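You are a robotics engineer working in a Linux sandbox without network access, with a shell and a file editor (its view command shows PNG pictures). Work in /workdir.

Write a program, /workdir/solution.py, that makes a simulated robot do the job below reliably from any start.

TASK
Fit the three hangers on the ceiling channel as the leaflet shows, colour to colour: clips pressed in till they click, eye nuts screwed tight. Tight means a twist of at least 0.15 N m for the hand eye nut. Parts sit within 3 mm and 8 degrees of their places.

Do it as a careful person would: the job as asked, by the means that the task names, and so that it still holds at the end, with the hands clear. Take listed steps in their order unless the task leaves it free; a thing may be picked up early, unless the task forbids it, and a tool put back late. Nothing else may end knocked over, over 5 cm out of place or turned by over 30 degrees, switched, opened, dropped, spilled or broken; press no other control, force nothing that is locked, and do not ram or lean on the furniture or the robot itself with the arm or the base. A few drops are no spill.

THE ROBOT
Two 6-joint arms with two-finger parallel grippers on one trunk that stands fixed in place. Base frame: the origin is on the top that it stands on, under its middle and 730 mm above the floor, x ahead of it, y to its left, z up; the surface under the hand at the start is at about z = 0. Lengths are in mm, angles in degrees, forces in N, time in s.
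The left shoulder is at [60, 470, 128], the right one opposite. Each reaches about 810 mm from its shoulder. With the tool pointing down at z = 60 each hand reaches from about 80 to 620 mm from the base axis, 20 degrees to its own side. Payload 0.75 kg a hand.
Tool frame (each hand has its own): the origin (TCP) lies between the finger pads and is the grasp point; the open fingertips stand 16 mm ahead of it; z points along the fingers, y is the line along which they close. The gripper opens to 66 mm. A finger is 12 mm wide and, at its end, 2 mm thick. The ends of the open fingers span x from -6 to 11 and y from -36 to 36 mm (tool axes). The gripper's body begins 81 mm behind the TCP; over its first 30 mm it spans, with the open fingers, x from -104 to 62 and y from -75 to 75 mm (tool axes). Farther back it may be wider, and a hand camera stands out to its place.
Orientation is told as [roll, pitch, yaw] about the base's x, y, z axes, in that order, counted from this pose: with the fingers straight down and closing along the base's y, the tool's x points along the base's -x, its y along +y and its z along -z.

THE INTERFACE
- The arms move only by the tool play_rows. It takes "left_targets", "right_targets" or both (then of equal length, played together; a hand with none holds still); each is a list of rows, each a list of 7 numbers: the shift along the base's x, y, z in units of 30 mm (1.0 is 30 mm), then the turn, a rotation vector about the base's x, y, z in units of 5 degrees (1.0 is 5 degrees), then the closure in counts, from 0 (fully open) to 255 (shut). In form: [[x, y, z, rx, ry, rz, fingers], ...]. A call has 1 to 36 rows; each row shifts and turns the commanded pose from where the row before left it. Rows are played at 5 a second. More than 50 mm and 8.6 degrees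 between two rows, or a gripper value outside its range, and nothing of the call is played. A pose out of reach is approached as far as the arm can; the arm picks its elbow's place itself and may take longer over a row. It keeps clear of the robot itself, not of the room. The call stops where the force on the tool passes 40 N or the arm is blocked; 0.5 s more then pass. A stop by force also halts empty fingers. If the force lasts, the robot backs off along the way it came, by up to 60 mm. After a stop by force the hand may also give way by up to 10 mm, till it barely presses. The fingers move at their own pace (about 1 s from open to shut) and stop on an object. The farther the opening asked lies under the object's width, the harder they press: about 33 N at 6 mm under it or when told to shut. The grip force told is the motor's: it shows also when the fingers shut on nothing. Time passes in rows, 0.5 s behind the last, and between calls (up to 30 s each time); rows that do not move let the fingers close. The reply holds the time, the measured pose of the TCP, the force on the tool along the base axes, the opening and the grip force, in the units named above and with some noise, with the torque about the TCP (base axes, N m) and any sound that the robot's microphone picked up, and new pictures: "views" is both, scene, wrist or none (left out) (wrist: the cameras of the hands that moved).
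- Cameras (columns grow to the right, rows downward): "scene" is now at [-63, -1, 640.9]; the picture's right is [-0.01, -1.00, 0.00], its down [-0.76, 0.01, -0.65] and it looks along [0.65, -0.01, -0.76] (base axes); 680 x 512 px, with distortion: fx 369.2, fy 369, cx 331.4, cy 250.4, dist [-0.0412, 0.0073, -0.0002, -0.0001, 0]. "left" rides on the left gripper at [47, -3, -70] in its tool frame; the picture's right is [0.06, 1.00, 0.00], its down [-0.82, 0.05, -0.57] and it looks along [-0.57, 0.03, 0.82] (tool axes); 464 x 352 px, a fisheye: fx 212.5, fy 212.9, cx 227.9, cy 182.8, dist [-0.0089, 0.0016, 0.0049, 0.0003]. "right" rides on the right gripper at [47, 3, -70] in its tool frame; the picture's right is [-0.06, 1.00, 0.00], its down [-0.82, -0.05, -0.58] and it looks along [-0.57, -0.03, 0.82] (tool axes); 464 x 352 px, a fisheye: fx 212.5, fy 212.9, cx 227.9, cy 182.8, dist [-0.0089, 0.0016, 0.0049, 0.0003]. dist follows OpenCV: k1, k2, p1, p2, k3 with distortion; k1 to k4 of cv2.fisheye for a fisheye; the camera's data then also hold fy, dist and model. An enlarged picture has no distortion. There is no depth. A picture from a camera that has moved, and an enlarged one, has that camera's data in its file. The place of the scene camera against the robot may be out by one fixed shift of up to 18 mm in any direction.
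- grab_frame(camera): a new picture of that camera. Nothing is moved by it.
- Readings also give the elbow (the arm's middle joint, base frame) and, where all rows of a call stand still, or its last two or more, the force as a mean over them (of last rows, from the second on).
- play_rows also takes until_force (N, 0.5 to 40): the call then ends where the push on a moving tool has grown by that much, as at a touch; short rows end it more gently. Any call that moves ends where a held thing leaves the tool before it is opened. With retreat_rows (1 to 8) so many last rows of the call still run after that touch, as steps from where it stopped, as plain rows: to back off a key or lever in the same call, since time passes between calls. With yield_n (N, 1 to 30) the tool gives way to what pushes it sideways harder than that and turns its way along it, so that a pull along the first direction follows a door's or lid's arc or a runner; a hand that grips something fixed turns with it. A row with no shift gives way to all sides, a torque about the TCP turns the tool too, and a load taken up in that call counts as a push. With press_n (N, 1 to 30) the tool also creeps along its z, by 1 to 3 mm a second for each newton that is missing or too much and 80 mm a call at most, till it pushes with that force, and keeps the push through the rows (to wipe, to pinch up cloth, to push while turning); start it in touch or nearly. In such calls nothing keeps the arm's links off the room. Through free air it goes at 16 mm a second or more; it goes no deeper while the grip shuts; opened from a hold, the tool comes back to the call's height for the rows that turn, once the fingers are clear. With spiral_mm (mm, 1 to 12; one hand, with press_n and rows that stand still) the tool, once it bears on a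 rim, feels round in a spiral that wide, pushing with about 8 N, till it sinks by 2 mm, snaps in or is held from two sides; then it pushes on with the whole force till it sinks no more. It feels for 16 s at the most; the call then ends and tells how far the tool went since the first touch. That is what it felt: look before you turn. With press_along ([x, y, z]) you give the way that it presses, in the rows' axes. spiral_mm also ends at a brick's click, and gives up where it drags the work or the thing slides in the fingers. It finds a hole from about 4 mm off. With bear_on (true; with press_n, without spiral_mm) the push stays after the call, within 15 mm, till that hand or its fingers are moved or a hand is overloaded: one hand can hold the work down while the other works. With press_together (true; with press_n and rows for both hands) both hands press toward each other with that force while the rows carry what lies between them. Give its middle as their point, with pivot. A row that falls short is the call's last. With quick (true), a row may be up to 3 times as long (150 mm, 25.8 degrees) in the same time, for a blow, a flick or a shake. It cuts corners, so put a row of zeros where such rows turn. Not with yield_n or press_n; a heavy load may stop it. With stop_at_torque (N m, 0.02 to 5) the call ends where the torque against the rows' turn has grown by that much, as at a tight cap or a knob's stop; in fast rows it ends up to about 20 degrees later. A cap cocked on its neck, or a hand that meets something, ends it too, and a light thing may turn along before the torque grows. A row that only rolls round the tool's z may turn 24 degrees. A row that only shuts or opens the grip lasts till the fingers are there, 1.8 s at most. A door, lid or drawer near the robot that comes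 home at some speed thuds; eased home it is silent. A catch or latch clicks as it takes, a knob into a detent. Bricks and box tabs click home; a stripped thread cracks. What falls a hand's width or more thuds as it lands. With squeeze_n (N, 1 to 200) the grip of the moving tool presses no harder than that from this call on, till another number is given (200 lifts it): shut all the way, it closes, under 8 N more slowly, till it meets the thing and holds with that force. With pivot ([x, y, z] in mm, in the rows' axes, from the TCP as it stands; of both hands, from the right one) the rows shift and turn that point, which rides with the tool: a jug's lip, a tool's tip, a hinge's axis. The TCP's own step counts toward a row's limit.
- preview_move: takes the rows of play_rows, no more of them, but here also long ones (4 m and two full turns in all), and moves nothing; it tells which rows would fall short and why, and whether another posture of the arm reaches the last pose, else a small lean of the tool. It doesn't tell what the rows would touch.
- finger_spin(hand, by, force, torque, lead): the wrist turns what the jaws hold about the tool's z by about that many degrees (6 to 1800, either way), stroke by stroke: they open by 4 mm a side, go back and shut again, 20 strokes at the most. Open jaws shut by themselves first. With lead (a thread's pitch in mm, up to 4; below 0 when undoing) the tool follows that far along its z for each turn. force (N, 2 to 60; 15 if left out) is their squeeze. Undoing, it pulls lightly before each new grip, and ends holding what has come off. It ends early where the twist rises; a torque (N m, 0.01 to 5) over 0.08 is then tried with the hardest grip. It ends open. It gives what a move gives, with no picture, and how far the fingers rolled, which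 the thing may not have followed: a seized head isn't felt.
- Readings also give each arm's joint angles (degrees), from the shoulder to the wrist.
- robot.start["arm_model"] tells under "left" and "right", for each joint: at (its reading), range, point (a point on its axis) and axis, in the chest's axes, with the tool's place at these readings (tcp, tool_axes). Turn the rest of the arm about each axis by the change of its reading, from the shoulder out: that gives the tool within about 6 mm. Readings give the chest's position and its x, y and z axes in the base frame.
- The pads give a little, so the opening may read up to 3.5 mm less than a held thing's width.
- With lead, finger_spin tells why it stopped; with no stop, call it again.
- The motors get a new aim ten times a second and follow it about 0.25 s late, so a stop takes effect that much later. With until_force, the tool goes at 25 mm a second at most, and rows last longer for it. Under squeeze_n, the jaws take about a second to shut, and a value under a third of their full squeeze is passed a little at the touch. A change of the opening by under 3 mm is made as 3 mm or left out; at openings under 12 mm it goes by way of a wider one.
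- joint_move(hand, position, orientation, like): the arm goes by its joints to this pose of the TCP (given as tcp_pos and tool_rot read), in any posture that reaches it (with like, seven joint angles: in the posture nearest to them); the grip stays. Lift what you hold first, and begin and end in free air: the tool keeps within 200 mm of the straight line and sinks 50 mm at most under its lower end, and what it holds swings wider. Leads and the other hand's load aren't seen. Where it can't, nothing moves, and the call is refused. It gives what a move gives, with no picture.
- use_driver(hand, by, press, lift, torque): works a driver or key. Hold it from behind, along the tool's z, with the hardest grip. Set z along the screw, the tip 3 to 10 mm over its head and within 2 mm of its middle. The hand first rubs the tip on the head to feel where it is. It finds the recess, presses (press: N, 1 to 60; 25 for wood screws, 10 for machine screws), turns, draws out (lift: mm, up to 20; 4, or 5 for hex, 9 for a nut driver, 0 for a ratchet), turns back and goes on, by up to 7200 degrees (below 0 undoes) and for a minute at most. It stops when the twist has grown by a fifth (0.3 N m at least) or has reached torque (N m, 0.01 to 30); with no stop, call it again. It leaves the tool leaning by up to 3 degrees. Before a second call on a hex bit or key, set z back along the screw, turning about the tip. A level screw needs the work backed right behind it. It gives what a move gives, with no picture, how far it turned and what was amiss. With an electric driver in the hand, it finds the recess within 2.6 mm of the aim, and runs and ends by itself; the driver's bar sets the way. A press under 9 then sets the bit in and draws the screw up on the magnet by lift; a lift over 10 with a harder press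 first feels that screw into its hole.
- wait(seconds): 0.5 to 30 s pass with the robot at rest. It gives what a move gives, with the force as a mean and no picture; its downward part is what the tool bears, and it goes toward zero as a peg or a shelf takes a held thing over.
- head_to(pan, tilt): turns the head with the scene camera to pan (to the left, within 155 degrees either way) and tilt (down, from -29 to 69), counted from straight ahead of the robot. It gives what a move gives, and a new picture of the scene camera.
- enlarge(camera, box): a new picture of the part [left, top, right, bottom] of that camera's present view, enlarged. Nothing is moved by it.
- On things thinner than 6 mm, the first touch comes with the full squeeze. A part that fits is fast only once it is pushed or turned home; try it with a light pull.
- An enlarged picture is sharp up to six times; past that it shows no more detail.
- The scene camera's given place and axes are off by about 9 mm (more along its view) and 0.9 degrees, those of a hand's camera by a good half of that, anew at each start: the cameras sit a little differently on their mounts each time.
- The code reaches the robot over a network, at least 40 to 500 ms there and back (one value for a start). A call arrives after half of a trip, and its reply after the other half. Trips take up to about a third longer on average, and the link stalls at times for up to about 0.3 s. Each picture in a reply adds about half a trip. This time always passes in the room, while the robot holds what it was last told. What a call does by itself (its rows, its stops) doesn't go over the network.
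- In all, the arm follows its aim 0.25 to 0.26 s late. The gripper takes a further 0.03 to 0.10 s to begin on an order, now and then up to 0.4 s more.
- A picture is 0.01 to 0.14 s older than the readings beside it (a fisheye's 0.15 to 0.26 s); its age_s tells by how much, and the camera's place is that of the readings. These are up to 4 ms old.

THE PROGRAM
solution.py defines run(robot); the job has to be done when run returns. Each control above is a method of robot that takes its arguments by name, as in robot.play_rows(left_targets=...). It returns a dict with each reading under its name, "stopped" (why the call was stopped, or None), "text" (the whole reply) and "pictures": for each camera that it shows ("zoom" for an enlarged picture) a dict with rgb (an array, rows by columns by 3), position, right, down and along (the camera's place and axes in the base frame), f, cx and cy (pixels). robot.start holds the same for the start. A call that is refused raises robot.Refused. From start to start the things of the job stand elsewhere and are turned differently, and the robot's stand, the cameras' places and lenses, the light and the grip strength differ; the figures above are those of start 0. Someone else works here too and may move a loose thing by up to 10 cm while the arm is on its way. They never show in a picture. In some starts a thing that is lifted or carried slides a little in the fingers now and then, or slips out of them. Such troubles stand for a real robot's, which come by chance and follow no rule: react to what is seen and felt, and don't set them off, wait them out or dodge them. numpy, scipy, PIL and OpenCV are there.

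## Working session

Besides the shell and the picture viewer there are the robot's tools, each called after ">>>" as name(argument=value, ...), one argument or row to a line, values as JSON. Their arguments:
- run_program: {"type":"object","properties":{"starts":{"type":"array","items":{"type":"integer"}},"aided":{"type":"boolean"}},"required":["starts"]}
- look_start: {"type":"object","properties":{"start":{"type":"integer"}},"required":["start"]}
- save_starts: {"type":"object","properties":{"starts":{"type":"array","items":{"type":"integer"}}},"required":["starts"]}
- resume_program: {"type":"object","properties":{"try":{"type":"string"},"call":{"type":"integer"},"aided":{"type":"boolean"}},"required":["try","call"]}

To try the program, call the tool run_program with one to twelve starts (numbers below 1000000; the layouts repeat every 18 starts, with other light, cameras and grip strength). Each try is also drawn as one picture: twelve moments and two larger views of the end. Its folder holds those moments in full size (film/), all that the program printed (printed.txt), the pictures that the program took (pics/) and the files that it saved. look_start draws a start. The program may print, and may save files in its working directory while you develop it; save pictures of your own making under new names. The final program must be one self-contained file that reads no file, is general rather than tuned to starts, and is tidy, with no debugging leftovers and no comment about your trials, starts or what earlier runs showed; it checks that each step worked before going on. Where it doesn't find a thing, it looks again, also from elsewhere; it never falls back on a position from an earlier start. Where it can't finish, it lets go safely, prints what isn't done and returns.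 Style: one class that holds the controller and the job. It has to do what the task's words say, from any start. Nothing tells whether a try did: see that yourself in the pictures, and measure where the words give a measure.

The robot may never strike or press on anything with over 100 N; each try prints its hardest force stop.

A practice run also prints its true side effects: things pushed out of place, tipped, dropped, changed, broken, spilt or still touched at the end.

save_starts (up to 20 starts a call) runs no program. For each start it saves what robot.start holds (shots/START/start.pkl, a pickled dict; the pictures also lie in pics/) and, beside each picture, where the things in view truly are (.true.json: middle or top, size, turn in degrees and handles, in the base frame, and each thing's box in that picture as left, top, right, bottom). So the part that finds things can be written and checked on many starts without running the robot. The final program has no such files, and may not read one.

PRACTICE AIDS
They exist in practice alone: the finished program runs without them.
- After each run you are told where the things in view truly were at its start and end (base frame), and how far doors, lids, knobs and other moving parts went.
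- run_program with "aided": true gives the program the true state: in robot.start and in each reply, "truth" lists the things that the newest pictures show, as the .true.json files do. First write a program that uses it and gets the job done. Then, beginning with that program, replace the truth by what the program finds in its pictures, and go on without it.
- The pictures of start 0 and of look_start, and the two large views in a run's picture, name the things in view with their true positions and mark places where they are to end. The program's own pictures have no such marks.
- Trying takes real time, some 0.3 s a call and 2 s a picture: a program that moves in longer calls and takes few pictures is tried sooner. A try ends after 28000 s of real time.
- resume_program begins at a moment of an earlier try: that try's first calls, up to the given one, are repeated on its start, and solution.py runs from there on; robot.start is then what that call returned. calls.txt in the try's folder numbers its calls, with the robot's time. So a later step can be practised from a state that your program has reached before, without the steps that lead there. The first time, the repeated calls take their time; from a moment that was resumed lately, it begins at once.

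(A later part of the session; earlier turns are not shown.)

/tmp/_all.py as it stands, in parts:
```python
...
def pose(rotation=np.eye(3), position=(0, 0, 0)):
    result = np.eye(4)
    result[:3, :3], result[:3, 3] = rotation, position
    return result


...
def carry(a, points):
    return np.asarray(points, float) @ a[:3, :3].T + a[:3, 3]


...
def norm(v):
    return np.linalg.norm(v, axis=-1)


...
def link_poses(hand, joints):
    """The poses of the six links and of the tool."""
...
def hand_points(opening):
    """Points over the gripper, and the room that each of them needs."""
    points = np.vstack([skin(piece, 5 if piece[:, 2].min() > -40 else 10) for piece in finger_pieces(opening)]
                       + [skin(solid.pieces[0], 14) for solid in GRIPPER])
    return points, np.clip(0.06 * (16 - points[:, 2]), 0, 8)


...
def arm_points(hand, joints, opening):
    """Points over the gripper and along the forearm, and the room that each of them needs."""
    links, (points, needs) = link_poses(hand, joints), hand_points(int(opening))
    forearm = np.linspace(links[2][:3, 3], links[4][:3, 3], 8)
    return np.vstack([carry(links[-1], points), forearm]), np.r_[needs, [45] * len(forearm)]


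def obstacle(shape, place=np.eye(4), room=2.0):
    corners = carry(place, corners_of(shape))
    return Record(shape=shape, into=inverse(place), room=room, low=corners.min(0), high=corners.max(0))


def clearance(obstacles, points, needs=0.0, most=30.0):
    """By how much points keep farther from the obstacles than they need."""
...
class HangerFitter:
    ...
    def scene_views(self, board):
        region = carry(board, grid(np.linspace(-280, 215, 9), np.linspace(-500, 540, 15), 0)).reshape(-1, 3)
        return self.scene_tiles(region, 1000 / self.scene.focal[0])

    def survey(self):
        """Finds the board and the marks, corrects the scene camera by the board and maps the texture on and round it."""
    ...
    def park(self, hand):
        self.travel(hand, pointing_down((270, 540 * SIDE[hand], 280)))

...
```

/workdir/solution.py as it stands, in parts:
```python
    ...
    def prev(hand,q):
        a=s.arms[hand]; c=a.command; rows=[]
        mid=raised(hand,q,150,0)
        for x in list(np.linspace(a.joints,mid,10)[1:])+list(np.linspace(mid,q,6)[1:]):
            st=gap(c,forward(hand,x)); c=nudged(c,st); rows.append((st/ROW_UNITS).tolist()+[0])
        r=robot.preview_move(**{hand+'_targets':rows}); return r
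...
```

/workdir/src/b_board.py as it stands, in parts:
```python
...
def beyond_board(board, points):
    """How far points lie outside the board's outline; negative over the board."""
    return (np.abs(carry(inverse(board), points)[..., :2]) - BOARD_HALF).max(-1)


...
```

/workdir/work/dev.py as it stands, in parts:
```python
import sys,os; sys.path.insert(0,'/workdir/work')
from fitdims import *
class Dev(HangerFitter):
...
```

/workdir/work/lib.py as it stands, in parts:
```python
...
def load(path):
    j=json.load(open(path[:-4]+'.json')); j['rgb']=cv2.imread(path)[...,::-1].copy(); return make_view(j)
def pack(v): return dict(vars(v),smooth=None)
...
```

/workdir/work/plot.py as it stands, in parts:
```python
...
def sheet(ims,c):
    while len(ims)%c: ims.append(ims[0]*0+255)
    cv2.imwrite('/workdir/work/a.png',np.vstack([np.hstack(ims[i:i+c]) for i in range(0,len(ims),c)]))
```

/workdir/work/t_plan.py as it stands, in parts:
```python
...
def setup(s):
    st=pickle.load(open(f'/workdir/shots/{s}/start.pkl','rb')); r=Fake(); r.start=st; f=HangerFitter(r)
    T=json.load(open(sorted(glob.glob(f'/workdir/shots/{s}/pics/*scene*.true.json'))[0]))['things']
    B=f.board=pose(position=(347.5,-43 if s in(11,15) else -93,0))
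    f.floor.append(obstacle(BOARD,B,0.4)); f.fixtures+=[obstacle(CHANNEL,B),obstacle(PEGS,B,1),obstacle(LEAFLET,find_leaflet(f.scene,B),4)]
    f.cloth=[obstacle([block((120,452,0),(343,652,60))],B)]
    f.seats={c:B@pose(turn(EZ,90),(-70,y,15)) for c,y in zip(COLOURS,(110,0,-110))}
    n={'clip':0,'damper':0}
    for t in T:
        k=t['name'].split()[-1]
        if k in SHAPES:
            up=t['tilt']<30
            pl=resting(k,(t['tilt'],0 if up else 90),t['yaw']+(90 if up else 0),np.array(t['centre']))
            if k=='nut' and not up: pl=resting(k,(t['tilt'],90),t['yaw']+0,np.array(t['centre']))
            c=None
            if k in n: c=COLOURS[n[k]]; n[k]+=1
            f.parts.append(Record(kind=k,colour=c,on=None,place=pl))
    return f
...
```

```bash
cd /workdir; cat > work/t_body.py <<'EOF'
import sys; sys.path.insert(0,'/workdir/work'); from lib import *
D=pickle.load(open('/workdir/runs/033_start10/prev.pkl','rb'))
from collections import Counter
import re
print(Counter(re.sub(r'[\d.\-]+','#',t)[:110] for h,q,t in D).most_common(12))
bad=np.array(['body' in t and '14' in t.split('(')[0] for h,q,t in D]); other=np.array([('every' not in t) for h,q,t in D])&~bad
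print(bad.sum(),other.sum())
def pts(h,q):
    L=link_poses(h,q); p,n=hand_points(50)
    arm=np.vstack([np.linspace(L[i][:3,3],L[i+1][:3,3],12) for i in range(1,5)])
    return carry(L[-1],p),arm
rows=[]
for (h,q,t),b,o in zip(D,bad,other):
    g,a=pts(h,q); c=np.array([0,0,128.])
    rows.append((b,o,norm(g-c).min(),norm(a-c).min(),norm(g[:,:2]).min(),norm(a[:,:2]).min(),norm(g[:,:2]-[-60,0]).min(),norm(a[:,:2]-[-60,0]).min(),g[:,0].min(),a[:,0].min()))
R=np.array(rows,float)
for r in R[np.argsort(np.minimum(R[:,4],R[:,5]-35))][:110]: print(r.round())
EOF
python3 work/t_body.py
```

```text
[('every row is in reach', 239), ("right hand would fall short: row #, #, #, #, # (row #: the arm would meet the robot's body; short by # mm and ", 3), ("right hand would fall short: row # (row #: the arm would meet the robot's body; short by # mm and # degrees; n", 3), ("right hand would fall short: row #, #, #, #, #, # (row #: the arm would meet the robot's body; short by # mm a", 3), ("right hand would fall short: row #, # (row #: the arm would meet the robot's body; short by # mm and # degrees", 3), ("left hand would fall short: row #, #, #, #, #, # (row #: the arm would meet the robot's body; short by # mm an", 2), ("left hand would fall short: row # (row #: the arm would meet the robot's body; short by # mm and # degrees; no", 2), ("left hand would fall short: row #, #, #, # (row #: the arm would meet the robot's body; short by # mm and # de", 2), ("right hand would fall short: row # (row #: the arm would meet the robot's body; short by # mm and # degrees; a", 1), ("left hand would fall short: row #, # (row #: the arm would meet the robot's body; short by # mm and # degrees;", 1), ("left hand would fall short: row # (row #: the arm would meet the robot's body; short by # mm and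 # degrees; an", 1)]
21 0
[  1.   0.   7.  59.   5.   8.  42.  67. -39.   1.]
[  1.   0.  15.  40.   5.  12.  28.  71. -32.  10.]
[  1.   0.  45.  90.  43.  15.  82.  48. -63. -28.]
[  1.   0.   5.  25.   2.  21.  50.  75. -37.  10.]
[  1.   0.   5.  60.   3.  21.   3.  81. -66.  20.]
[  1.   0.  50.  67.  43.  27.  73.  87. -19.  22.]
[  1.   0.  40.  57.  39.  28.  68.  88. -17.  24.]
[  1.   0.   7.  65.   5.  30.  32.  68. -43.  -0.]
[   1.    0.    6.   33.    5.   30.    4.    8. -115.  -73.]
[  1.   0.  43.  84.  25.  32.   5.  27. -83. -40.]
[  0.   0.  76.  86.  50.  35.  86.  95. -11.  30.]
[  0.   0.  15.  77.   1.  61.  50. 100. -19.  21.]
[  1.   0.  10.  84.   3.  78.  63. 135.   3.  60.]
[  1.   0.   4.  75.   3.  74.  57. 132.  -8.  56.]
[  1.   0.   6.  63.   5.  58.  16.  44. -97. -56.]
[   1.    0.    7.   85.    6.   42.   33.   17. -102.  -63.]
[ 0.  0. 32. 98.  8. 43. 67. 99.  1. 37.]
[   1.    0.   22.   57.   18.   43.    5.    7. -100.  -59.]
[  0.   0.  53.  86.  16.  44.  45.  88. -19.  19.]
[  1.   0.  10. 120.   9. 116.  68. 175.   4.  60.]
[  0.   0.  20.  79.  11.  57.  58. 117.  -9.  56.]
[  0.   0.  37.  71.  11.  50.  70. 110.  10.  50.]
[  1.   0.  13.  88.  11.  87.  68. 143.  -1.  55.]
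[  0.   0.  56.  91.  24.  50.  72. 110.   7.  49.]
[  0.   0.  15.  94.  15.  90.  75. 150.  15.  60.]
[  1.   0.  19.  73.  17.  69.  39.  65. -93. -57.]
[  0.   0.  52.  97.  24.  53.  80. 113. -10.  52.]
[  0.   0.  58. 101.  37.  53.  86. 113.  20.  52.]
[  0.   0.  32. 110.  19. 100.  79. 159.  19.  60.]
[   1.    0.   20.   98.   20.   95.   38.  109. -102.  -62.]
[  0.   0.  53. 148.  25. 139.  80. 184.  13.  60.]
[  1.   0.  32. 105.  26. 105.  63. 143. -31.  16.]
[  0.   0.  30. 111.  30.  72.  83. 132. -37.  60.]
[  0.   0. 122. 148.  66.  71. 111. 131.  36.  60.]
[  0.   0.  48. 120.  37. 107.  81. 156. -37.  60.]
[  0.   0.  68. 131.  37.  77.  90. 129.  26.  59.]
[  0.   0.  39. 102.  38.  74.  43. 134. -38.  60.]
[  0.   0.  56. 133.  38. 116.  96. 171.  -4.  60.]
[  0.   0.  49. 148.  43.  75.  88. 135.  -2.  60.]
[  0.   0.  73. 144.  55.  76. 112. 136.  19.  60.]
[  1.   0.  56. 132.  42. 123.  84. 159. -53. -11.]
[  0.   0.  55. 132.  55.  77.  99. 137. -13.  60.]
[  0.   0.  58. 136.  42. 120.  89. 165. -33.  60.]
[  0.   0.  81. 111.  65.  78. 112. 138.  39.  60.]
[  0.   0.  67. 101.  44.  80. 101. 140.  39.  60.]
[  0.   0.  68. 156.  44. 133.  94. 193.  27.  60.]
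[  0.   0.  55.  81.  49.  79.  89. 138.  16.  60.]
[   0.    0.   45.  126.   45.  125.   67.  142. -114.  -72.]
[  0.   0.  45. 123.  45. 122. 104. 182.  43.  60.]
[  0.   0.  47. 135.  45. 125.  98. 184.  33.  60.]
[  0.   0.  61. 151.  47. 150. 106. 208.  45.  60.]
[  0.   0.  49. 125.  49. 124.  95. 168.   4.  46.]
[  0.   0.  63. 165.  62.  86. 121. 146.  49.  60.]
[  0.   0.  76. 154.  53. 154. 113. 212.  53.  60.]
[  0.   0.  64. 128.  54.  95.  95. 139.  19.  55.]
[  0.   0.  64. 125.  56. 121. 110. 181.  35.  60.]
[  0.   0.  58. 139.  58. 138. 116. 194.  23.  60.]
[  0.   0.  70. 162.  58. 161. 111. 210.  38.  60.]
[  0.   0.  82. 117.  64.  95. 108. 147.  34.  60.]
[  0.   0.  80. 150.  60. 120. 118. 154.   6.  49.]
[  0.   0.  77. 161.  60. 115. 111. 174. -16.  60.]
[  0.   0.  72. 178.  60. 172. 119. 230.  58.  60.]
[  0.   0.  61. 127.  61. 116. 120. 176.  59.  60.]
[  0.   0.  61. 143.  61. 142. 119. 200.  57.  60.]
[  0.   0.  91. 126.  62. 103. 122. 163.  62.  60.]
[  0.   0.  94. 117.  86.  97. 140. 157.  65.  60.]
[   0.    0.   64.  142.   62.  142.   81.  156. -119.  -79.]
[  0.   0.  96. 163.  63. 151. 119. 193.  13.  60.]
[  0.   0.  88. 127.  63. 102. 123. 162.  63.  60.]
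[  0.   0. 108. 147. 108.  99. 133. 159.  21.  60.]
[  0.   0.  78. 113.  65. 103. 114. 156.  43.  60.]
[  0.   0.  70. 150.  65. 146. 100. 178. -32.  10.]
[  0.   0.  66. 127.  65. 103. 116. 162.  47.  60.]
[  0.   0.  79. 117.  68. 111. 125. 167.  58.  60.]
[  0.   0. 112. 152. 105. 105. 163. 165.  73.  60.]
[  0.   0.  78. 160.  71. 145. 125. 196.  43.  60.]
[  0.   0.  71. 150.  71. 149. 127. 205.  36.  60.]
[  0.   0.  80. 106.  80. 106.  73. 112. -58. -18.]
[  0.   0.  72. 154.  71. 130. 129. 189.  62.  60.]
[  0.   0.  89. 157.  72. 124. 131. 184.  69.  60.]
[  0.   0.  83. 159.  73. 142. 121. 196.  22.  60.]
[  0.   0.  90. 160.  73. 141. 120. 196.  45.  60.]
[  0.   0.  75. 165.  75. 118. 118. 159.  22.  60.]
[  0.   0.  94. 162.  75. 130. 135. 189.  74.  60.]
[  0.   0.  94. 158.  76. 157. 128. 213.  58.  60.]
[  0.   0.  91. 165.  77. 140. 112. 146. -54. -17.]
[  0.   0.  99. 182.  78. 181. 138. 241.  78.  60.]
[  0.   0.  80. 156.  80. 155. 138. 214.  69.  60.]
[  0.   0.  87. 153.  81. 122. 139. 173.  54.  60.]
[  0.   0.  87. 138.  81. 117. 141. 176.  81.  60.]
[  0.   0.  83. 116.  82. 116. 110. 152.  16.  50.]
[  0.   0. 124. 183. 104. 118. 161. 177.  94.  60.]
[  0.   0. 106. 151.  93. 119. 149. 178.  61.  60.]
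[  0.   0.  85. 160.  85. 160.  96. 164. -93. -56.]
[  0.   0.  86. 153.  85. 153. 140. 205.  52.  60.]
[  0.   0.  85. 164.  85. 145. 143. 204.  80.  60.]
[  0.   0.  97. 163.  85. 126. 136. 172.  42.  60.]
[  0.   0.  98. 179.  86. 179. 132. 207. -21.  50.]
[  0.   0.  90. 202.  86. 199. 129. 243.  21.  60.]
[  0.   0.  90. 189.  88. 187. 147. 243.  86.  60.]
[  0.   0. 105. 174.  89. 169. 127. 213.  29.  60.]
[  0.   0.  97. 177.  91. 167. 150. 225.  67.  60.]
[  0.   0. 101. 210.  91. 173. 150. 231.  79.  60.]
[  0.   0. 101. 181.  92. 178. 137. 223.  39.  60.]
[  0.   0.  95. 176.  93. 175. 153. 235.  93.  60.]
[  0.   0.  99. 175.  94. 151. 151. 210.  70.  60.]
[  0.   0.  95. 177.  94. 133. 148. 193.  63.  60.]
[  0.   0.  95. 162.  95. 147. 149. 206.  79.  60.]
[  0.   0. 154. 189.  96. 138. 149. 193.  79.  60.]
[  0.   0. 101. 160.  99. 131. 110. 152. -20.  20.]
```

```bash
cd /workdir; python3 - <<'EOF'
import sys; sys.path.insert(0,'/workdir/work'); from lib import *
ims=[]
for d,i in (('7',38),('7',51),('7',53),('8',39),('8',43),('8',61)):
    im=cv2.imread(f'runs/032_start{d}/o{i:03d}.jpg'); im=cv2.resize(im,(464,464)); cv2.putText(im,f'{d}:{i}',(4,16),0,.55,(0,0,255),2); ims.append(im)
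cv2.imwrite('work/a.png',np.vstack([np.hstack(ims[:3]),np.hstack(ims[3:])]))
for s in range(18):
    T=json.load(open(sorted(glob.glob(f'/workdir/shots/{s}/pics/*scene*.true.json'))[0]))['things']
    B=pose(position=(347.5,-43 if s in(11,15) else -93,0)); o=[]
    for t in T:
        k=t['name'].split()[-1]
        if k in SHAPES:
            d=beyond_board(B,np.array(t['centre']))
            if d>-35: o.append('%s %s tilt %d d=%d'%(k,np.round(t['centre']),t['tilt'],d))
    print(s,o)
D=pickle.load(open('/workdir/runs/033_start10/prev.pkl','rb'))
for r,lo,hi in ((30,90,170),(40,80,180),(50,70,190)):
    th=[obstacle(MAST,pose(position=(-60,0,0))),obstacle([rod(r,lo,hi)])]
    c=np.array([clearance(th,*arm_points(h,q,50)) for h,q,t in D]); bad=np.array(['body' in t for h,q,t in D])
    print(r,np.sort(c[bad])[-5:],(c[~bad]<0).sum(), clearance(th,*arm_points('left',np.array([-91,36,89,61,24,102.]),50)))
EOF
sed -n 60,190p src/b_board.py
```

```text
0 ['damper [481. -89.  28.] tilt 0 d=-29', 'clip [192. 176.  36.] tilt 81 d=-7', 'clip [402. 357.  29.] tilt 0 d=30']
1 ['damper [ 491. -205.   28.] tilt 0 d=-19', 'clip [199. -86.  36.] tilt 81 d=-14', 'nut [ 204. -363.   20.] tilt 93 d=-19', 'clip [418. 302.  36.] tilt 81 d=-25']
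2 ['clip [115. 184.  29.] tilt 0 d=70']
3 ['clip [199. -44.  36.] tilt 81 d=-14']
4 ['damper [478.  -9.  28.] tilt 0 d=-32', 'clip [162. 211.  21.] tilt 81 d=23', 'nut [ 179. -276.   16.] tilt 111 d=6', 'clip [368. 310.  36.] tilt 81 d=-17', 'clip [486. 205.  36.] tilt 81 d=-24']
5 ['clip [183. 153.  36.] tilt 81 d=2', 'nut [ 191. -363.   22.] tilt 97 d=-6', 'clip [365. 303.  36.] tilt 81 d=-24']
6 ['damper [ 487. -234.   28.] tilt 0 d=-23', 'nut [ 183. -150.   17.] tilt 111 d=2']
7 ['clip [209.  76.  36.] tilt 81 d=-24', 'nut [ 213. -274.   22.] tilt 97 d=-28']
8 ['clip [484. 179.  36.] tilt 81 d=-26']
9 ['nut [ 185. -349.   18.] tilt 103 d=0', 'clip [325. 333.  35.] tilt 83 d=6', 'nut [ 481. -369.   22.] tilt 98 d=-29']
10 ['nut [ 206. -221.   21.] tilt 99 d=-21', 'nut [ 410. -489.   22.] tilt 97 d=-24']
11 ['clip [219. 133.  36.] tilt 81 d=-34', 'clip [495. 210.  36.] tilt 81 d=-15']
12 ['clip [162.  82.  29.] tilt 0 d=23', 'nut [ 180. -205.   17.] tilt 82 d=5', 'nut [ 380. -479.   22.] tilt 97 d=-34']
13 ['damper [491. -23.  28.] tilt 0 d=-19', 'clip [207.  70.  36.] tilt 81 d=-22', 'nut [ 184. -147.   18.] tilt 103 d=1', 'clip [358. 320.  36.] tilt 81 d=-7', 'nut [ 338. -509.   18.] tilt 90 d=-4']
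14 ['clip [ 202. -164.   36.] tilt 81 d=-17', 'nut [ 181. -349.   16.] tilt 83 d=4', 'clip [419. 392.  29.] tilt 0 d=65']
15 ['clip [125. 125.  29.] tilt 0 d=60', 'nut [ 164. -133.   12.] tilt 103 d=21', 'clip [357. 344.  36.] tilt 81 d=-33', 'nut [ 384. -464.   20.] tilt 101 d=1']
16 ['clip [204.  74.  36.] tilt 81 d=-19', 'nut [ 175. -153.   17.] tilt 83 d=10', 'clip [379. 338.  33.] tilt 87 d=11', 'clip [477. 149.  36.] tilt 81 d=-33']
17 ['clip [215.  -3.  36.] tilt 81 d=-30']
30 [-31.49 -31.08 -26.47  -5.97   4.63] 15 -25.20680049808282
40 [-41.08 -36.47 -31.63 -15.97  -5.37] 25 -35.20680049808282
50 [-46.47 -42.83 -39.25 -25.97 -15.37] 33 -45.20680049808282
    for reach in (36, 24, 16, 10, 6, 4, 3):
        found.clear()
        for view in views:
            use = border_distance(view, project(view, points)) > reach + 4
            if not use.any():
                continue
            px = project(view, points[use])
            tangent = unit(project(view, points[use] + along[use]) - px)
            normal, offsets = tangent[:, ::-1] * [-1, 1], np.arange(-reach, reach + 0.1, 0.5)
            line = px[:, None] + normal[:, None] * offsets[:, None]
            profile = np.mean([sample(view.smooth, line + k * tangent[:, None]) for k in (-4, -2, 0, 2, 4)], 0)
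            shade = (profile / (profile.mean(1, keepdims=True) + 4)) @ [-1, 3.6, -2]
            rise = np.gradient(cv2.GaussianBlur(shade, (25, 1), min(reach / 3, 4), sigmaY=0.01), axis=1)
            row, i = np.arange(len(px)), rise[:, 1:-1].argmax(1) + 1
            at = offsets[i] + 0.5 * peak_offset(rise[row, i - 1], rise[row, i], rise[row, i + 1])
            found.append((view, points[use], px + normal * at[:, None], normal))
        step = least_squares(misfit, step, loss="cauchy", f_scale=reach / 6, x_scale=[10, 10, 10, 1, 1, 1]).x
        errors = misfit(step)
    return np.mean(np.abs(errors) < 1.5)


def beyond_board(board, points):
    """How far points lie outside the board's outline; negative over the board."""
    return (np.abs(carry(inverse(board), points)[..., :2]) - BOARD_HALF).max(-1)


def ground(board, points):
    return np.where(beyond_board(board, points) < 0, BOARD_TOP, 0.0)


def make_map(views, board):
    """The texture of board and table, millimetre by millimetre."""
    points = carry(board, grid(np.arange(-330, 330), np.arange(-560, 640), 0))
    points[..., 2] = ground(board, points)
    colours, seen = mosaic(views, points)
    x, y, _ = np.moveaxis(carry(inverse(board), points), -1, 0)
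    outside = beyond_board(board, points)
    flat = (outside < -3) | (outside > 18)
    flat &= ~((np.abs(x + 65) < 42) & (np.abs(y) < 200)) & ~((x > 158) & (np.abs(y) < 270))
    return Record(points=points, valid=seen & flat, grain=grain(colours, seen & flat, 1.2, 6))


def match_texture(chart, view, stride, half, reach):
    """Patches of a hand camera's picture that are found again in the map: their places and pixels."""
    points, valid = chart.points[::stride, ::stride], chart.valid[::stride, ::stride]
    rays = view.pose[:3, 3] - points
    steep = rays[..., 2] > 0.38 * norm(rays)
    if not steep.any():
        return np.zeros((0, 3)), np.zeros((0, 2))
    rows, cols = np.nonzero(steep)
    part = np.s_[max(rows.min() - reach, 0):rows.max() + reach, max(cols.min() - reach, 0):cols.max() + reach]
    points, pixels = points[part], project(view, points[part])
    valid = valid[part] & steep[part] & (border_distance(view, pixels) > 1) & (norm(pixels - view.centre) < 228)
    valid &= sample(view.hidden, pixels) == 0
    seen = grain(sample(view.smooth if stride > 1 else view.rgb, pixels), valid, 1.2 / stride ** 0.5, 6 / stride)
    known = (blur(chart.grain, 0.65 * stride) if stride > 1 else chart.grain)[::stride, ::stride][part]
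    known = cv2.copyMakeBorder(known, reach, reach, reach, reach, cv2.BORDER_CONSTANT)
    whole = cv2.erode(valid.astype(np.uint8), np.ones((2 * half + 1,) * 2, np.uint8), borderValue=0)
    spacing = half if whole.sum() > 150 * half ** 2 else half // 2
    places, found = [], []
    for i, j in np.argwhere(whole[::spacing, ::spacing]) * spacing:
        window = known[i - half:i + half + 2 * reach + 1, j - half:j + half + 2 * reach + 1]
        score = cv2.matchTemplate(window, seen[i - half:i + half + 1, j - half:j + half + 1], cv2.TM_CCOEFF_NORMED)
        p, q = np.unravel_index(score.argmax(), score.shape)
        if score[p, q] > 0.5 and 0 < p < 2 * reach and 0 < q < 2 * reach:
            di = p - reach + peak_offset(*score[p - 1:p + 2, q])
            dj = q - reach + peak_offset(*score[p, q - 1:q + 2])
            places.append(points[i, j] + di * unit((points[1, 0] - points[0, 0]) * [1, 1, 0]) * stride
                          + dj * unit((points[0, 1] - points[0, 0]) * [1, 1, 0]) * stride)
            found.append(pixels[i, j])
    return np.reshape(places, (-1, 3)), np.reshape(found, (-1, 2))


def locate_camera(chart, view, lost):
    """Corrects a hand camera's pose by the texture; gives the pose's covariance, or None if it isn't found."""
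    start = view.pose
    stages = ((2, 14, 32, (24, 10, 4, 2)), (2, 12, 8, (4, 2))) if lost else ()
    for stride, half, reach, scales in stages + ((1, 14, 7, (2, 0.7)), (1, 14, 3, (0.4,))):
        places, pixels = match_texture(chart, view, stride, half, reach)
        if len(places) < 15:
            view.pose = start
            return None
        before, step = view.pose, np.zeros(6)

        def misfit(trial):
            view.pose = nudged(before, trial)
            return np.r_[(project(view, places) - pixels).ravel(), trial / [30, 30, 30, 8, 8, 8]]

        for scale in scales:
            solved = least_squares(misfit, step, loss="cauchy", f_scale=scale, x_scale=[3, 3, 3, 1, 1, 1])
            step = solved.x
        errors = norm(misfit(step)[:-6].reshape(-1, 2))
    if np.sum(errors < 1) < max(15, 0.55 * len(errors)):
        view.pose = start
        return None
    return np.linalg.inv(solved.jac.T @ solved.jac) * (2 * np.median(errors)) ** 2


# ---------------------------------------------------------------- the arms' true poses

# Spreads of: the shoulder's place, the joints' zeros, their sag per N m, the camera's place and turn on its mount.
ERROR_SPREAD = np.array([20, 20, 2] + [2.0] * 6 + [0.01, 0.03, 0.1, 0.3, 0.3, 0.05] + [4, 4, 6] + [0.6] * 3)
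SIGHTING_NOISE = np.diag(np.array([0.25] * 3 + [0.07] * 3) ** 2)


def true_tool(hand, errors, joints, torques=None):
    torques = gravity_torques(hand, joints) if torques is None else torques
    return shifted(forward(hand, joints + errors[3:9] + errors[9:15] * torques), errors[:3])


def true_mount(mount, errors):
    return mount @ nudged(np.eye(4), errors[15:])


def joints_for(hand, errors, tool):
    """The joint readings at which the tool truly has this pose, or None out of reach."""
    joints = backward(hand, shifted(tool, -errors[:3]))
    if joints is None:
        return None
    joints = joints - errors[3:9]
    return joints - errors[9:15] * gravity_torques(hand, joints)


def fit_errors(hand, mount, sightings, errors):
    """The arm's errors that explain best where its camera was seen to be."""
    def misfit(trial):
        camera = true_mount(mount, trial)
        gaps = [s.weight @ gap(true_tool(hand, trial, s.joints, s.torques) @ camera, s.camera) for s in sightings]
        return np.concatenate(gaps + [trial / ERROR_SPREAD])

    return least_squares(misfit, errors, loss="soft_l1", f_scale=2, x_scale=ERROR_SPREAD, max_nfev=12, ftol=1e-4).x
```

View /workdir/work/a.png

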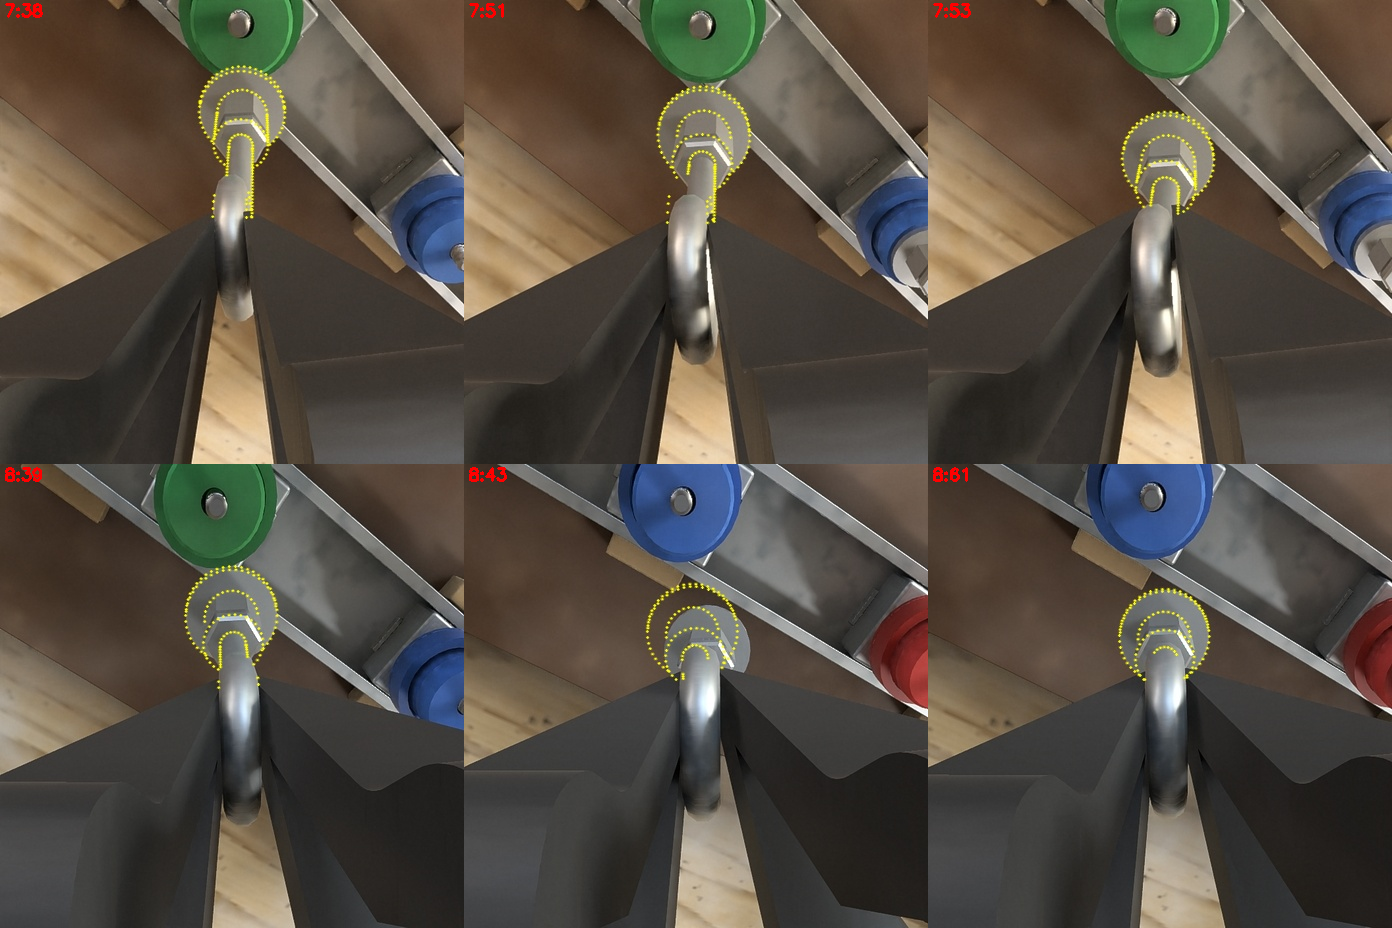

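```bash
cd /workdir; cat > solution.py <<'EOF'
import sys,os; sys.path.insert(0,'/workdir/work')
from dev import *
def run(robot):
    s=Dev(robot)
    for hand in HANDS: s.park(hand)
    s.survey(); v=s.scene_views(s.board)
    d={k:x for k,x in vars(s).items() if k not in('robot','chart')}
    pickle.dump((d,[pack(x) for x in v]),open('survey.pkl','wb'))
EOF
cp -r src work/src_old3
```

```text
(no output)
```

>>> run_program(
  starts=[4,6,9,12,13,14,15,16],
)

```text
start 4: the program ran to its end; ended at 13 s after 17 calls; force stops 0; side effects: none; picture: runs/034_start4/film.png
truly, at the start (base frame, mm): rubber damper middle [478.0, -9.0, 28.0], turned -70.0 degrees; rubber damper middle [354.0, -169.0, 28.0], turned -40.0 degrees; rubber damper middle [409.0, 48.0, 28.0], turned 105.0 degrees; hanger clip middle [162.0, 211.0, 21.0], turned 134.0 degrees; hand eye nut middle [179.0, -276.0, 16.0], turned -93.0 degrees; hanger clip middle [368.0, 310.0, 36.0], turned 115.0 degrees; hand eye nut middle [322.0, -403.0, 22.0], turned -166.0 degrees; hanger clip middle [486.0, 205.0, 36.0], turned -87.0 degrees; hand eye nut middle [469.0, -318.0, 22.0], turned 61.0 degrees; orange work t-shirt middle [542.0, 449.0, 44.0], its own corners (two of the hem, then the upper outer ends) [[550.0, 355.0, 4.0], [523.0, 459.0, 2.0], [671.0, 368.0, 12.0], [483.0, 380.0, 1.0]], the middle of its top edge [574.0, 559.0, 4.0], 12% lying open; ceiling channel middle [278.0, -93.0, 24.0], turned -90.0 degrees; hanger kit board middle [348.0, -93.0, 14.0], turned -90.0 degrees
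truly, at the end (base frame, mm): rubber damper middle [478.0, -9.0, 28.0], turned -70.0 degrees; rubber damper middle [354.0, -169.0, 28.0], turned -40.0 degrees; rubber damper middle [409.0, 48.0, 28.0], turned 105.0 degrees; hanger clip middle [162.0, 211.0, 21.0], turned 134.0 degrees; hand eye nut middle [179.0, -276.0, 16.0], turned -93.0 degrees; hanger clip middle [368.0, 310.0, 36.0], turned 115.0 degrees; hand eye nut middle [322.0, -403.0, 22.0], turned -166.0 degrees; hanger clip middle [486.0, 205.0, 36.0], turned -87.0 degrees; hand eye nut middle [469.0, -318.0, 22.0], turned 61.0 degrees; orange work t-shirt middle [542.0, 449.0, 44.0], its own corners (two of the hem, then the upper outer ends) [[550.0, 355.0, 4.0], [523.0, 459.0, 2.0], [671.0, 368.0, 12.0], [483.0, 380.0, 1.0]], the middle of its top edge [574.0, 559.0, 4.0], 12% lying open

start 6: the program ran to its end; ended at 15 s after 17 calls; force stops 0; side effects: none; picture: runs/034_start6/film.png
truly, at the start (base frame, mm): rubber damper middle [452.0, 66.0, 28.0], turned 53.0 degrees; rubber damper middle [487.0, -234.0, 28.0], turned 147.0 degrees; rubber damper middle [398.0, -134.0, 28.0], turned 130.0 degrees; hanger clip middle [231.0, 142.0, 36.0], turned 70.0 degrees; hand eye nut middle [183.0, -150.0, 17.0], turned -93.0 degrees; hanger clip middle [379.0, 263.0, 36.0], turned -147.0 degrees; hand eye nut middle [345.0, -388.0, 22.0], turned 149.0 degrees; hanger clip middle [306.0, 140.0, 36.0], turned 23.0 degrees; hand eye nut middle [449.0, -368.0, 22.0], turned 44.0 degrees; ceiling channel middle [278.0, -93.0, 24.0], turned -90.0 degrees; hanger kit board middle [348.0, -93.0, 14.0], turned -90.0 degrees; hanger leaflet middle [620.0, -93.0, 133.0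], turned -90.0 degrees
truly, at the end (base frame, mm): rubber damper middle [452.0, 66.0, 28.0], turned 53.0 degrees; rubber damper middle [487.0, -234.0, 28.0], turned 147.0 degrees; rubber damper middle [398.0, -134.0, 28.0], turned 130.0 degrees; hanger clip middle [231.0, 142.0, 36.0], turned 70.0 degrees; hand eye nut middle [183.0, -150.0, 17.0], turned -93.0 degrees; hanger clip middle [379.0, 263.0, 36.0], turned -147.0 degrees; hand eye nut middle [345.0, -388.0, 22.0], turned 149.0 degrees; hanger clip middle [306.0, 140.0, 36.0], turned 23.0 degrees; hand eye nut middle [449.0, -368.0, 22.0], turned 44.0 degrees; orange work t-shirt middle [542.0, 449.0, 44.0], its own corners (two of the hem, then the upper outer ends) [[550.0, 355.0, 4.0], [523.0, 459.0, 2.0], [671.0, 368.0, 12.0], [483.0, 380.0, 1.0]], the middle of its top edge [574.0, 559.0, 4.0], 12% lying open

start 9: the program ran to its end; ended at 15 s after 17 calls; force stops 0; side effects: none; picture: runs/034_start9/film.png
truly, at the start (base frame, mm): rubber damper middle [428.0, -150.0, 28.0], turned -100.0 degrees; rubber damper middle [457.0, 55.0, 28.0], turned -122.0 degrees; rubber damper middle [364.0, -2.0, 28.0], turned 23.0 degrees; hanger clip middle [259.0, 133.0, 36.0], turned 147.0 degrees; hand eye nut middle [185.0, -349.0, 18.0], turned -136.0 degrees; hanger clip middle [325.0, 333.0, 35.0], turned 126.0 degrees; hand eye nut middle [404.0, -379.0, 22.0], turned -114.0 degrees; hanger clip middle [329.0, 172.0, 36.0], turned -167.0 degrees; hand eye nut middle [481.0, -369.0, 22.0], turned 93.0 degrees; orange work t-shirt middle [542.0, 449.0, 44.0], its own corners (two of the hem, then the upper outer ends) [[550.0, 355.0, 4.0], [523.0, 459.0, 2.0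], [671.0, 368.0, 12.0], [483.0, 380.0, 1.0]], the middle of its top edge [574.0, 559.0, 4.0], 12% lying open; ceiling channel middle [278.0, -93.0, 24.0], turned -90.0 degrees
truly, at the end (base frame, mm): rubber damper middle [428.0, -150.0, 28.0], turned -100.0 degrees; rubber damper middle [457.0, 55.0, 28.0], turned -122.0 degrees; rubber damper middle [364.0, -2.0, 28.0], turned 23.0 degrees; hanger clip middle [259.0, 133.0, 36.0], turned 147.0 degrees; hand eye nut middle [185.0, -349.0, 18.0], turned -136.0 degrees; hanger clip middle [325.0, 333.0, 35.0], turned 126.0 degrees; hand eye nut middle [404.0, -379.0, 22.0], turned -114.0 degrees; hanger clip middle [329.0, 172.0, 36.0], turned -167.0 degrees; hand eye nut middle [481.0, -369.0, 22.0], turned 93.0 degrees; orange work t-shirt middle [542.0, 449.0, 44.0], its own corners (two of the hem, then the upper outer ends) [[550.0, 355.0, 4.0], [523.0, 459.0, 2.0], [671.0, 368.0, 12.0], [483.0, 380.0, 1.0]], the middle of its top edge [574.0, 559.0, 4.0], 12% lying open

start 12: the program ran to its end; ended at 18 s after 17 calls; force stops 0; side effects: none; picture: runs/034_start12/film.png
truly, at the start (base frame, mm): rubber damper middle [408.0, 88.0, 28.0], turned -166.0 degrees; rubber damper middle [337.0, -87.0, 28.0], turned -17.0 degrees; rubber damper middle [421.0, 6.0, 28.0], turned -33.0 degrees; hanger clip middle [162.0, 82.0, 29.0], turned 108.0 degrees; hand eye nut middle [180.0, -205.0, 17.0], turned 108.0 degrees; hanger clip middle [455.0, 245.0, 36.0], turned -130.0 degrees; hand eye nut middle [349.0, -340.0, 22.0], turned -2.0 degrees; hanger clip middle [353.0, 172.0, 36.0], turned 79.0 degrees; hand eye nut middle [380.0, -479.0, 22.0], turned 69.0 degrees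; orange work t-shirt middle [542.0, 449.0, 44.0], its own corners (two of the hem, then the upper outer ends) [[550.0, 355.0, 4.0], [523.0, 459.0, 2.0], [671.0, 368.0, 12.0], [483.0, 380.0, 1.0]], the middle of its top edge [574.0, 559.0, 4.0], 12% lying open; ceiling channel middle [278.0, -93.0, 24.0], turned -90.0 degrees; hanger kit board middle [348.0, -93.0, 14.0], turned -90.0 degrees
truly, at the end (base frame, mm): rubber damper middle [408.0, 88.0, 28.0], turned -166.0 degrees; rubber damper middle [337.0, -87.0, 28.0], turned -17.0 degrees; rubber damper middle [421.0, 6.0, 28.0], turned -33.0 degrees; hanger clip middle [162.0, 82.0, 29.0], turned 108.0 degrees; hand eye nut middle [180.0, -205.0, 17.0], turned 108.0 degrees; hanger clip middle [455.0, 245.0, 36.0], turned -130.0 degrees; hand eye nut middle [349.0, -340.0, 22.0], turned -2.0 degrees; hanger clip middle [353.0, 172.0, 36.0], turned 79.0 degrees; hand eye nut middle [380.0, -479.0, 22.0], turned 69.0 degrees; orange work t-shirt middle [542.0, 449.0, 44.0], its own corners (two of the hem, then the upper outer ends) [[550.0, 355.0, 4.0], [523.0, 459.0, 2.0], [671.0, 368.0, 12.0], [483.0, 380.0, 1.0]], the middle of its top edge [574.0, 559.0, 4.0], 12% lying open

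start 13: the program ran to its end; ended at 18 s after 17 calls; force stops 0; side effects: none; picture: runs/034_start13/film.png
truly, at the start (base frame, mm): rubber damper middle [491.0, -23.0, 28.0], turned 21.0 degrees; rubber damper middle [357.0, -120.0, 28.0], turned 62.0 degrees; rubber damper middle [419.0, 56.0, 28.0], turned 65.0 degrees; hanger clip middle [207.0, 70.0, 36.0], turned 20.0 degrees; hand eye nut middle [184.0, -147.0, 18.0], turned -28.0 degrees; hanger clip middle [358.0, 320.0, 36.0], turned 90.0 degrees; hand eye nut middle [338.0, -509.0, 18.0], turned 177.0 degrees; hanger clip middle [382.0, 190.0, 36.0], turned -173.0 degrees; hand eye nut middle [448.0, -422.0, 22.0], turned -135.0 degrees; orange work t-shirt middle [542.0, 449.0, 44.0], its own corners (two of the hem, then the upper outer ends) [[550.0, 355.0, 4.0], [523.0, 459.0, 2.0], [671.0, 368.0, 12.0], [483.0, 380.0, 1.0]], the middle of its top edge [574.0, 559.0, 4.0], 12% lying open; ceiling channel middle [278.0, -93.0, 24.0], turned -90.0 degrees; hanger kit board middle [348.0, -93.0, 14.0], turned -90.0 degrees; hanger leaflet middle [620.0, -93.0, 133.0], turned -90.0 degrees
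truly, at the end (base frame, mm): rubber damper middle [491.0, -23.0, 28.0], turned 21.0 degrees; rubber damper middle [357.0, -120.0, 28.0], turned 62.0 degrees; rubber damper middle [419.0, 56.0, 28.0], turned 65.0 degrees; hanger clip middle [207.0, 70.0, 36.0], turned 20.0 degrees; hand eye nut middle [184.0, -147.0, 18.0], turned -28.0 degrees; hanger clip middle [358.0, 320.0, 36.0], turned 90.0 degrees; hand eye nut middle [338.0, -509.0, 18.0], turned 177.0 degrees; hanger clip middle [382.0, 190.0, 36.0], turned -173.0 degrees; hand eye nut middle [448.0, -422.0, 22.0], turned -135.0 degrees; orange work t-shirt middle [542.0, 449.0, 44.0], its own corners (two of the hem, then the upper outer ends) [[550.0, 355.0, 4.0], [523.0, 459.0, 2.0], [671.0, 368.0, 12.0], [483.0, 380.0, 1.0]], the middle of its top edge [574.0, 559.0, 4.0], 12% lying open

start 14: the program ran to its end; ended at 14 s after 17 calls; force stops 0; side effects: none; picture: runs/034_start14/film.png
truly, at the start (base frame, mm): rubber damper middle [461.0, -87.0, 28.0], turned 39.0 degrees; rubber damper middle [399.0, -277.0, 28.0], turned -163.0 degrees; rubber damper middle [358.0, 81.0, 28.0], turned 164.0 degrees; hanger clip middle [202.0, -164.0, 36.0], turned -55.0 degrees; hand eye nut middle [181.0, -349.0, 16.0], turned 17.0 degrees; hanger clip middle [419.0, 392.0, 29.0], turned -52.0 degrees; hand eye nut middle [450.0, -343.0, 22.0], turned -15.0 degrees; hanger clip middle [463.0, 136.0, 36.0], turned 26.0 degrees; hand eye nut middle [317.0, -320.0, 22.0], turned 125.0 degrees; orange work t-shirt middle [542.0, 449.0, 44.0], its own corners (two of the hem, then the upper outer ends) [[550.0, 355.0, 4.0], [523.0, 459.0, 2.0], [671.0, 368.0, 12.0], [483.0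, 380.0, 1.0]], the middle of its top edge [574.0, 559.0, 4.0], 12% lying open; ceiling channel middle [278.0, -93.0, 24.0], turned -90.0 degrees; hanger kit board middle [348.0, -93.0, 14.0], turned -90.0 degrees
truly, at the end (base frame, mm): rubber damper middle [461.0, -87.0, 28.0], turned 39.0 degrees; rubber damper middle [399.0, -277.0, 28.0], turned -163.0 degrees; rubber damper middle [358.0, 81.0, 28.0], turned 164.0 degrees; hanger clip middle [202.0, -164.0, 36.0], turned -55.0 degrees; hand eye nut middle [181.0, -349.0, 16.0], turned 17.0 degrees; hanger clip middle [419.0, 392.0, 29.0], turned -52.0 degrees; hand eye nut middle [450.0, -343.0, 22.0], turned -15.0 degrees; hanger clip middle [463.0, 136.0, 36.0], turned 26.0 degrees; hand eye nut middle [317.0, -320.0, 22.0], turned 125.0 degrees; orange work t-shirt middle [542.0, 449.0, 44.0], its own corners (two of the hem, then the upper outer ends) [[550.0, 355.0, 4.0], [523.0, 459.0, 2.0], [671.0, 368.0, 12.0], [483.0, 380.0, 1.0]], the middle of its top edge [574.0, 559.0, 4.0], 12% lying open

start 15: the program ran to its end; ended at 15 s after 17 calls; force stops 0; side effects: none; picture: runs/034_start15/film.png
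truly, at the start (base frame, mm): rubber damper middle [439.0, 73.0, 28.0], turned -146.0 degrees; rubber damper middle [383.0, -179.0, 28.0], turned 103.0 degrees; rubber damper middle [431.0, -258.0, 28.0], turned 169.0 degrees; hanger clip middle [125.0, 125.0, 29.0], turned 63.0 degrees; hand eye nut middle [164.0, -133.0, 12.0], turned -22.0 degrees; hanger clip middle [357.0, 344.0, 36.0], turned -180.0 degrees; hand eye nut middle [374.0, -337.0, 22.0], turned 145.0 degrees; hanger clip middle [351.0, 211.0, 36.0], turned -139.0 degrees; hand eye nut middle [384.0, -464.0, 20.0], turned -46.0 degrees; orange work t-shirt middle [542.0, 499.0, 44.0], its own corners (two of the hem, then the upper outer ends) [[550.0, 405.0, 4.0], [523.0, 509.0, 2.0], [671.0, 418.0, 12.0], [483.0, 430.0, 1.0]], the middle of its top edge [574.0, 609.0, 4.0], 12% lying open
truly, at the end (base frame, mm): rubber damper middle [439.0, 73.0, 28.0], turned -146.0 degrees; rubber damper middle [383.0, -179.0, 28.0], turned 103.0 degrees; rubber damper middle [431.0, -258.0, 28.0], turned 169.0 degrees; hanger clip middle [125.0, 125.0, 29.0], turned 63.0 degrees; hand eye nut middle [164.0, -133.0, 12.0], turned -22.0 degrees; hanger clip middle [357.0, 344.0, 36.0], turned -180.0 degrees; hand eye nut middle [374.0, -337.0, 22.0], turned 145.0 degrees; hanger clip middle [351.0, 211.0, 36.0], turned -139.0 degrees; hand eye nut middle [384.0, -464.0, 20.0], turned -46.0 degrees; orange work t-shirt middle [542.0, 499.0, 44.0], its own corners (two of the hem, then the upper outer ends) [[550.0, 405.0, 4.0], [523.0, 509.0, 2.0], [671.0, 418.0, 12.0], [483.0, 430.0, 1.0]], the middle of its top edge [574.0, 609.0, 4.0], 12% lying open

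start 16: the program ran to its end; ended at 12 s after 17 calls; force stops 0; side effects: none; picture: runs/034_start16/film.png
truly, at the start (base frame, mm): rubber damper middle [398.0, 51.0, 28.0], turned -163.0 degrees; rubber damper middle [348.0, -106.0, 28.0], turned -30.0 degrees; rubber damper middle [424.0, -115.0, 28.0], turned -178.0 degrees; hanger clip middle [204.0, 74.0, 36.0], turned 159.0 degrees; hand eye nut middle [175.0, -153.0, 17.0], turned 129.0 degrees; hanger clip middle [379.0, 338.0, 33.0], turned 161.0 degrees; hand eye nut middle [313.0, -372.0, 22.0], turned 126.0 degrees; hanger clip middle [477.0, 149.0, 36.0], turned 146.0 degrees; hand eye nut middle [335.0, -472.0, 22.0], turned 146.0 degrees; orange work t-shirt middle [542.0, 449.0, 44.0], its own corners (two of the hem, then the upper outer ends) [[550.0, 355.0, 4.0], [523.0, 459.0, 2.0], [671.0, 368.0, 12.0], [483.0, 380.0, 1.0]], the middle of its top edge [574.0, 559.0, 4.0], 12% lying open
truly, at the end (base frame, mm): rubber damper middle [398.0, 51.0, 28.0], turned -163.0 degrees; rubber damper middle [348.0, -106.0, 28.0], turned -30.0 degrees; rubber damper middle [424.0, -115.0, 28.0], turned -178.0 degrees; hanger clip middle [204.0, 74.0, 36.0], turned 159.0 degrees; hand eye nut middle [175.0, -153.0, 17.0], turned 129.0 degrees; hanger clip middle [379.0, 338.0, 33.0], turned 161.0 degrees; hand eye nut middle [313.0, -372.0, 22.0], turned 126.0 degrees; hanger clip middle [477.0, 149.0, 36.0], turned 146.0 degrees; hand eye nut middle [335.0, -472.0, 22.0], turned 146.0 degrees; orange work t-shirt middle [542.0, 449.0, 44.0], its own corners (two of the hem, then the upper outer ends) [[550.0, 355.0, 4.0], [523.0, 459.0, 2.0], [671.0, 368.0, 12.0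], [483.0, 380.0, 1.0]], the middle of its top edge [574.0, 559.0, 4.0], 12% lying open
```

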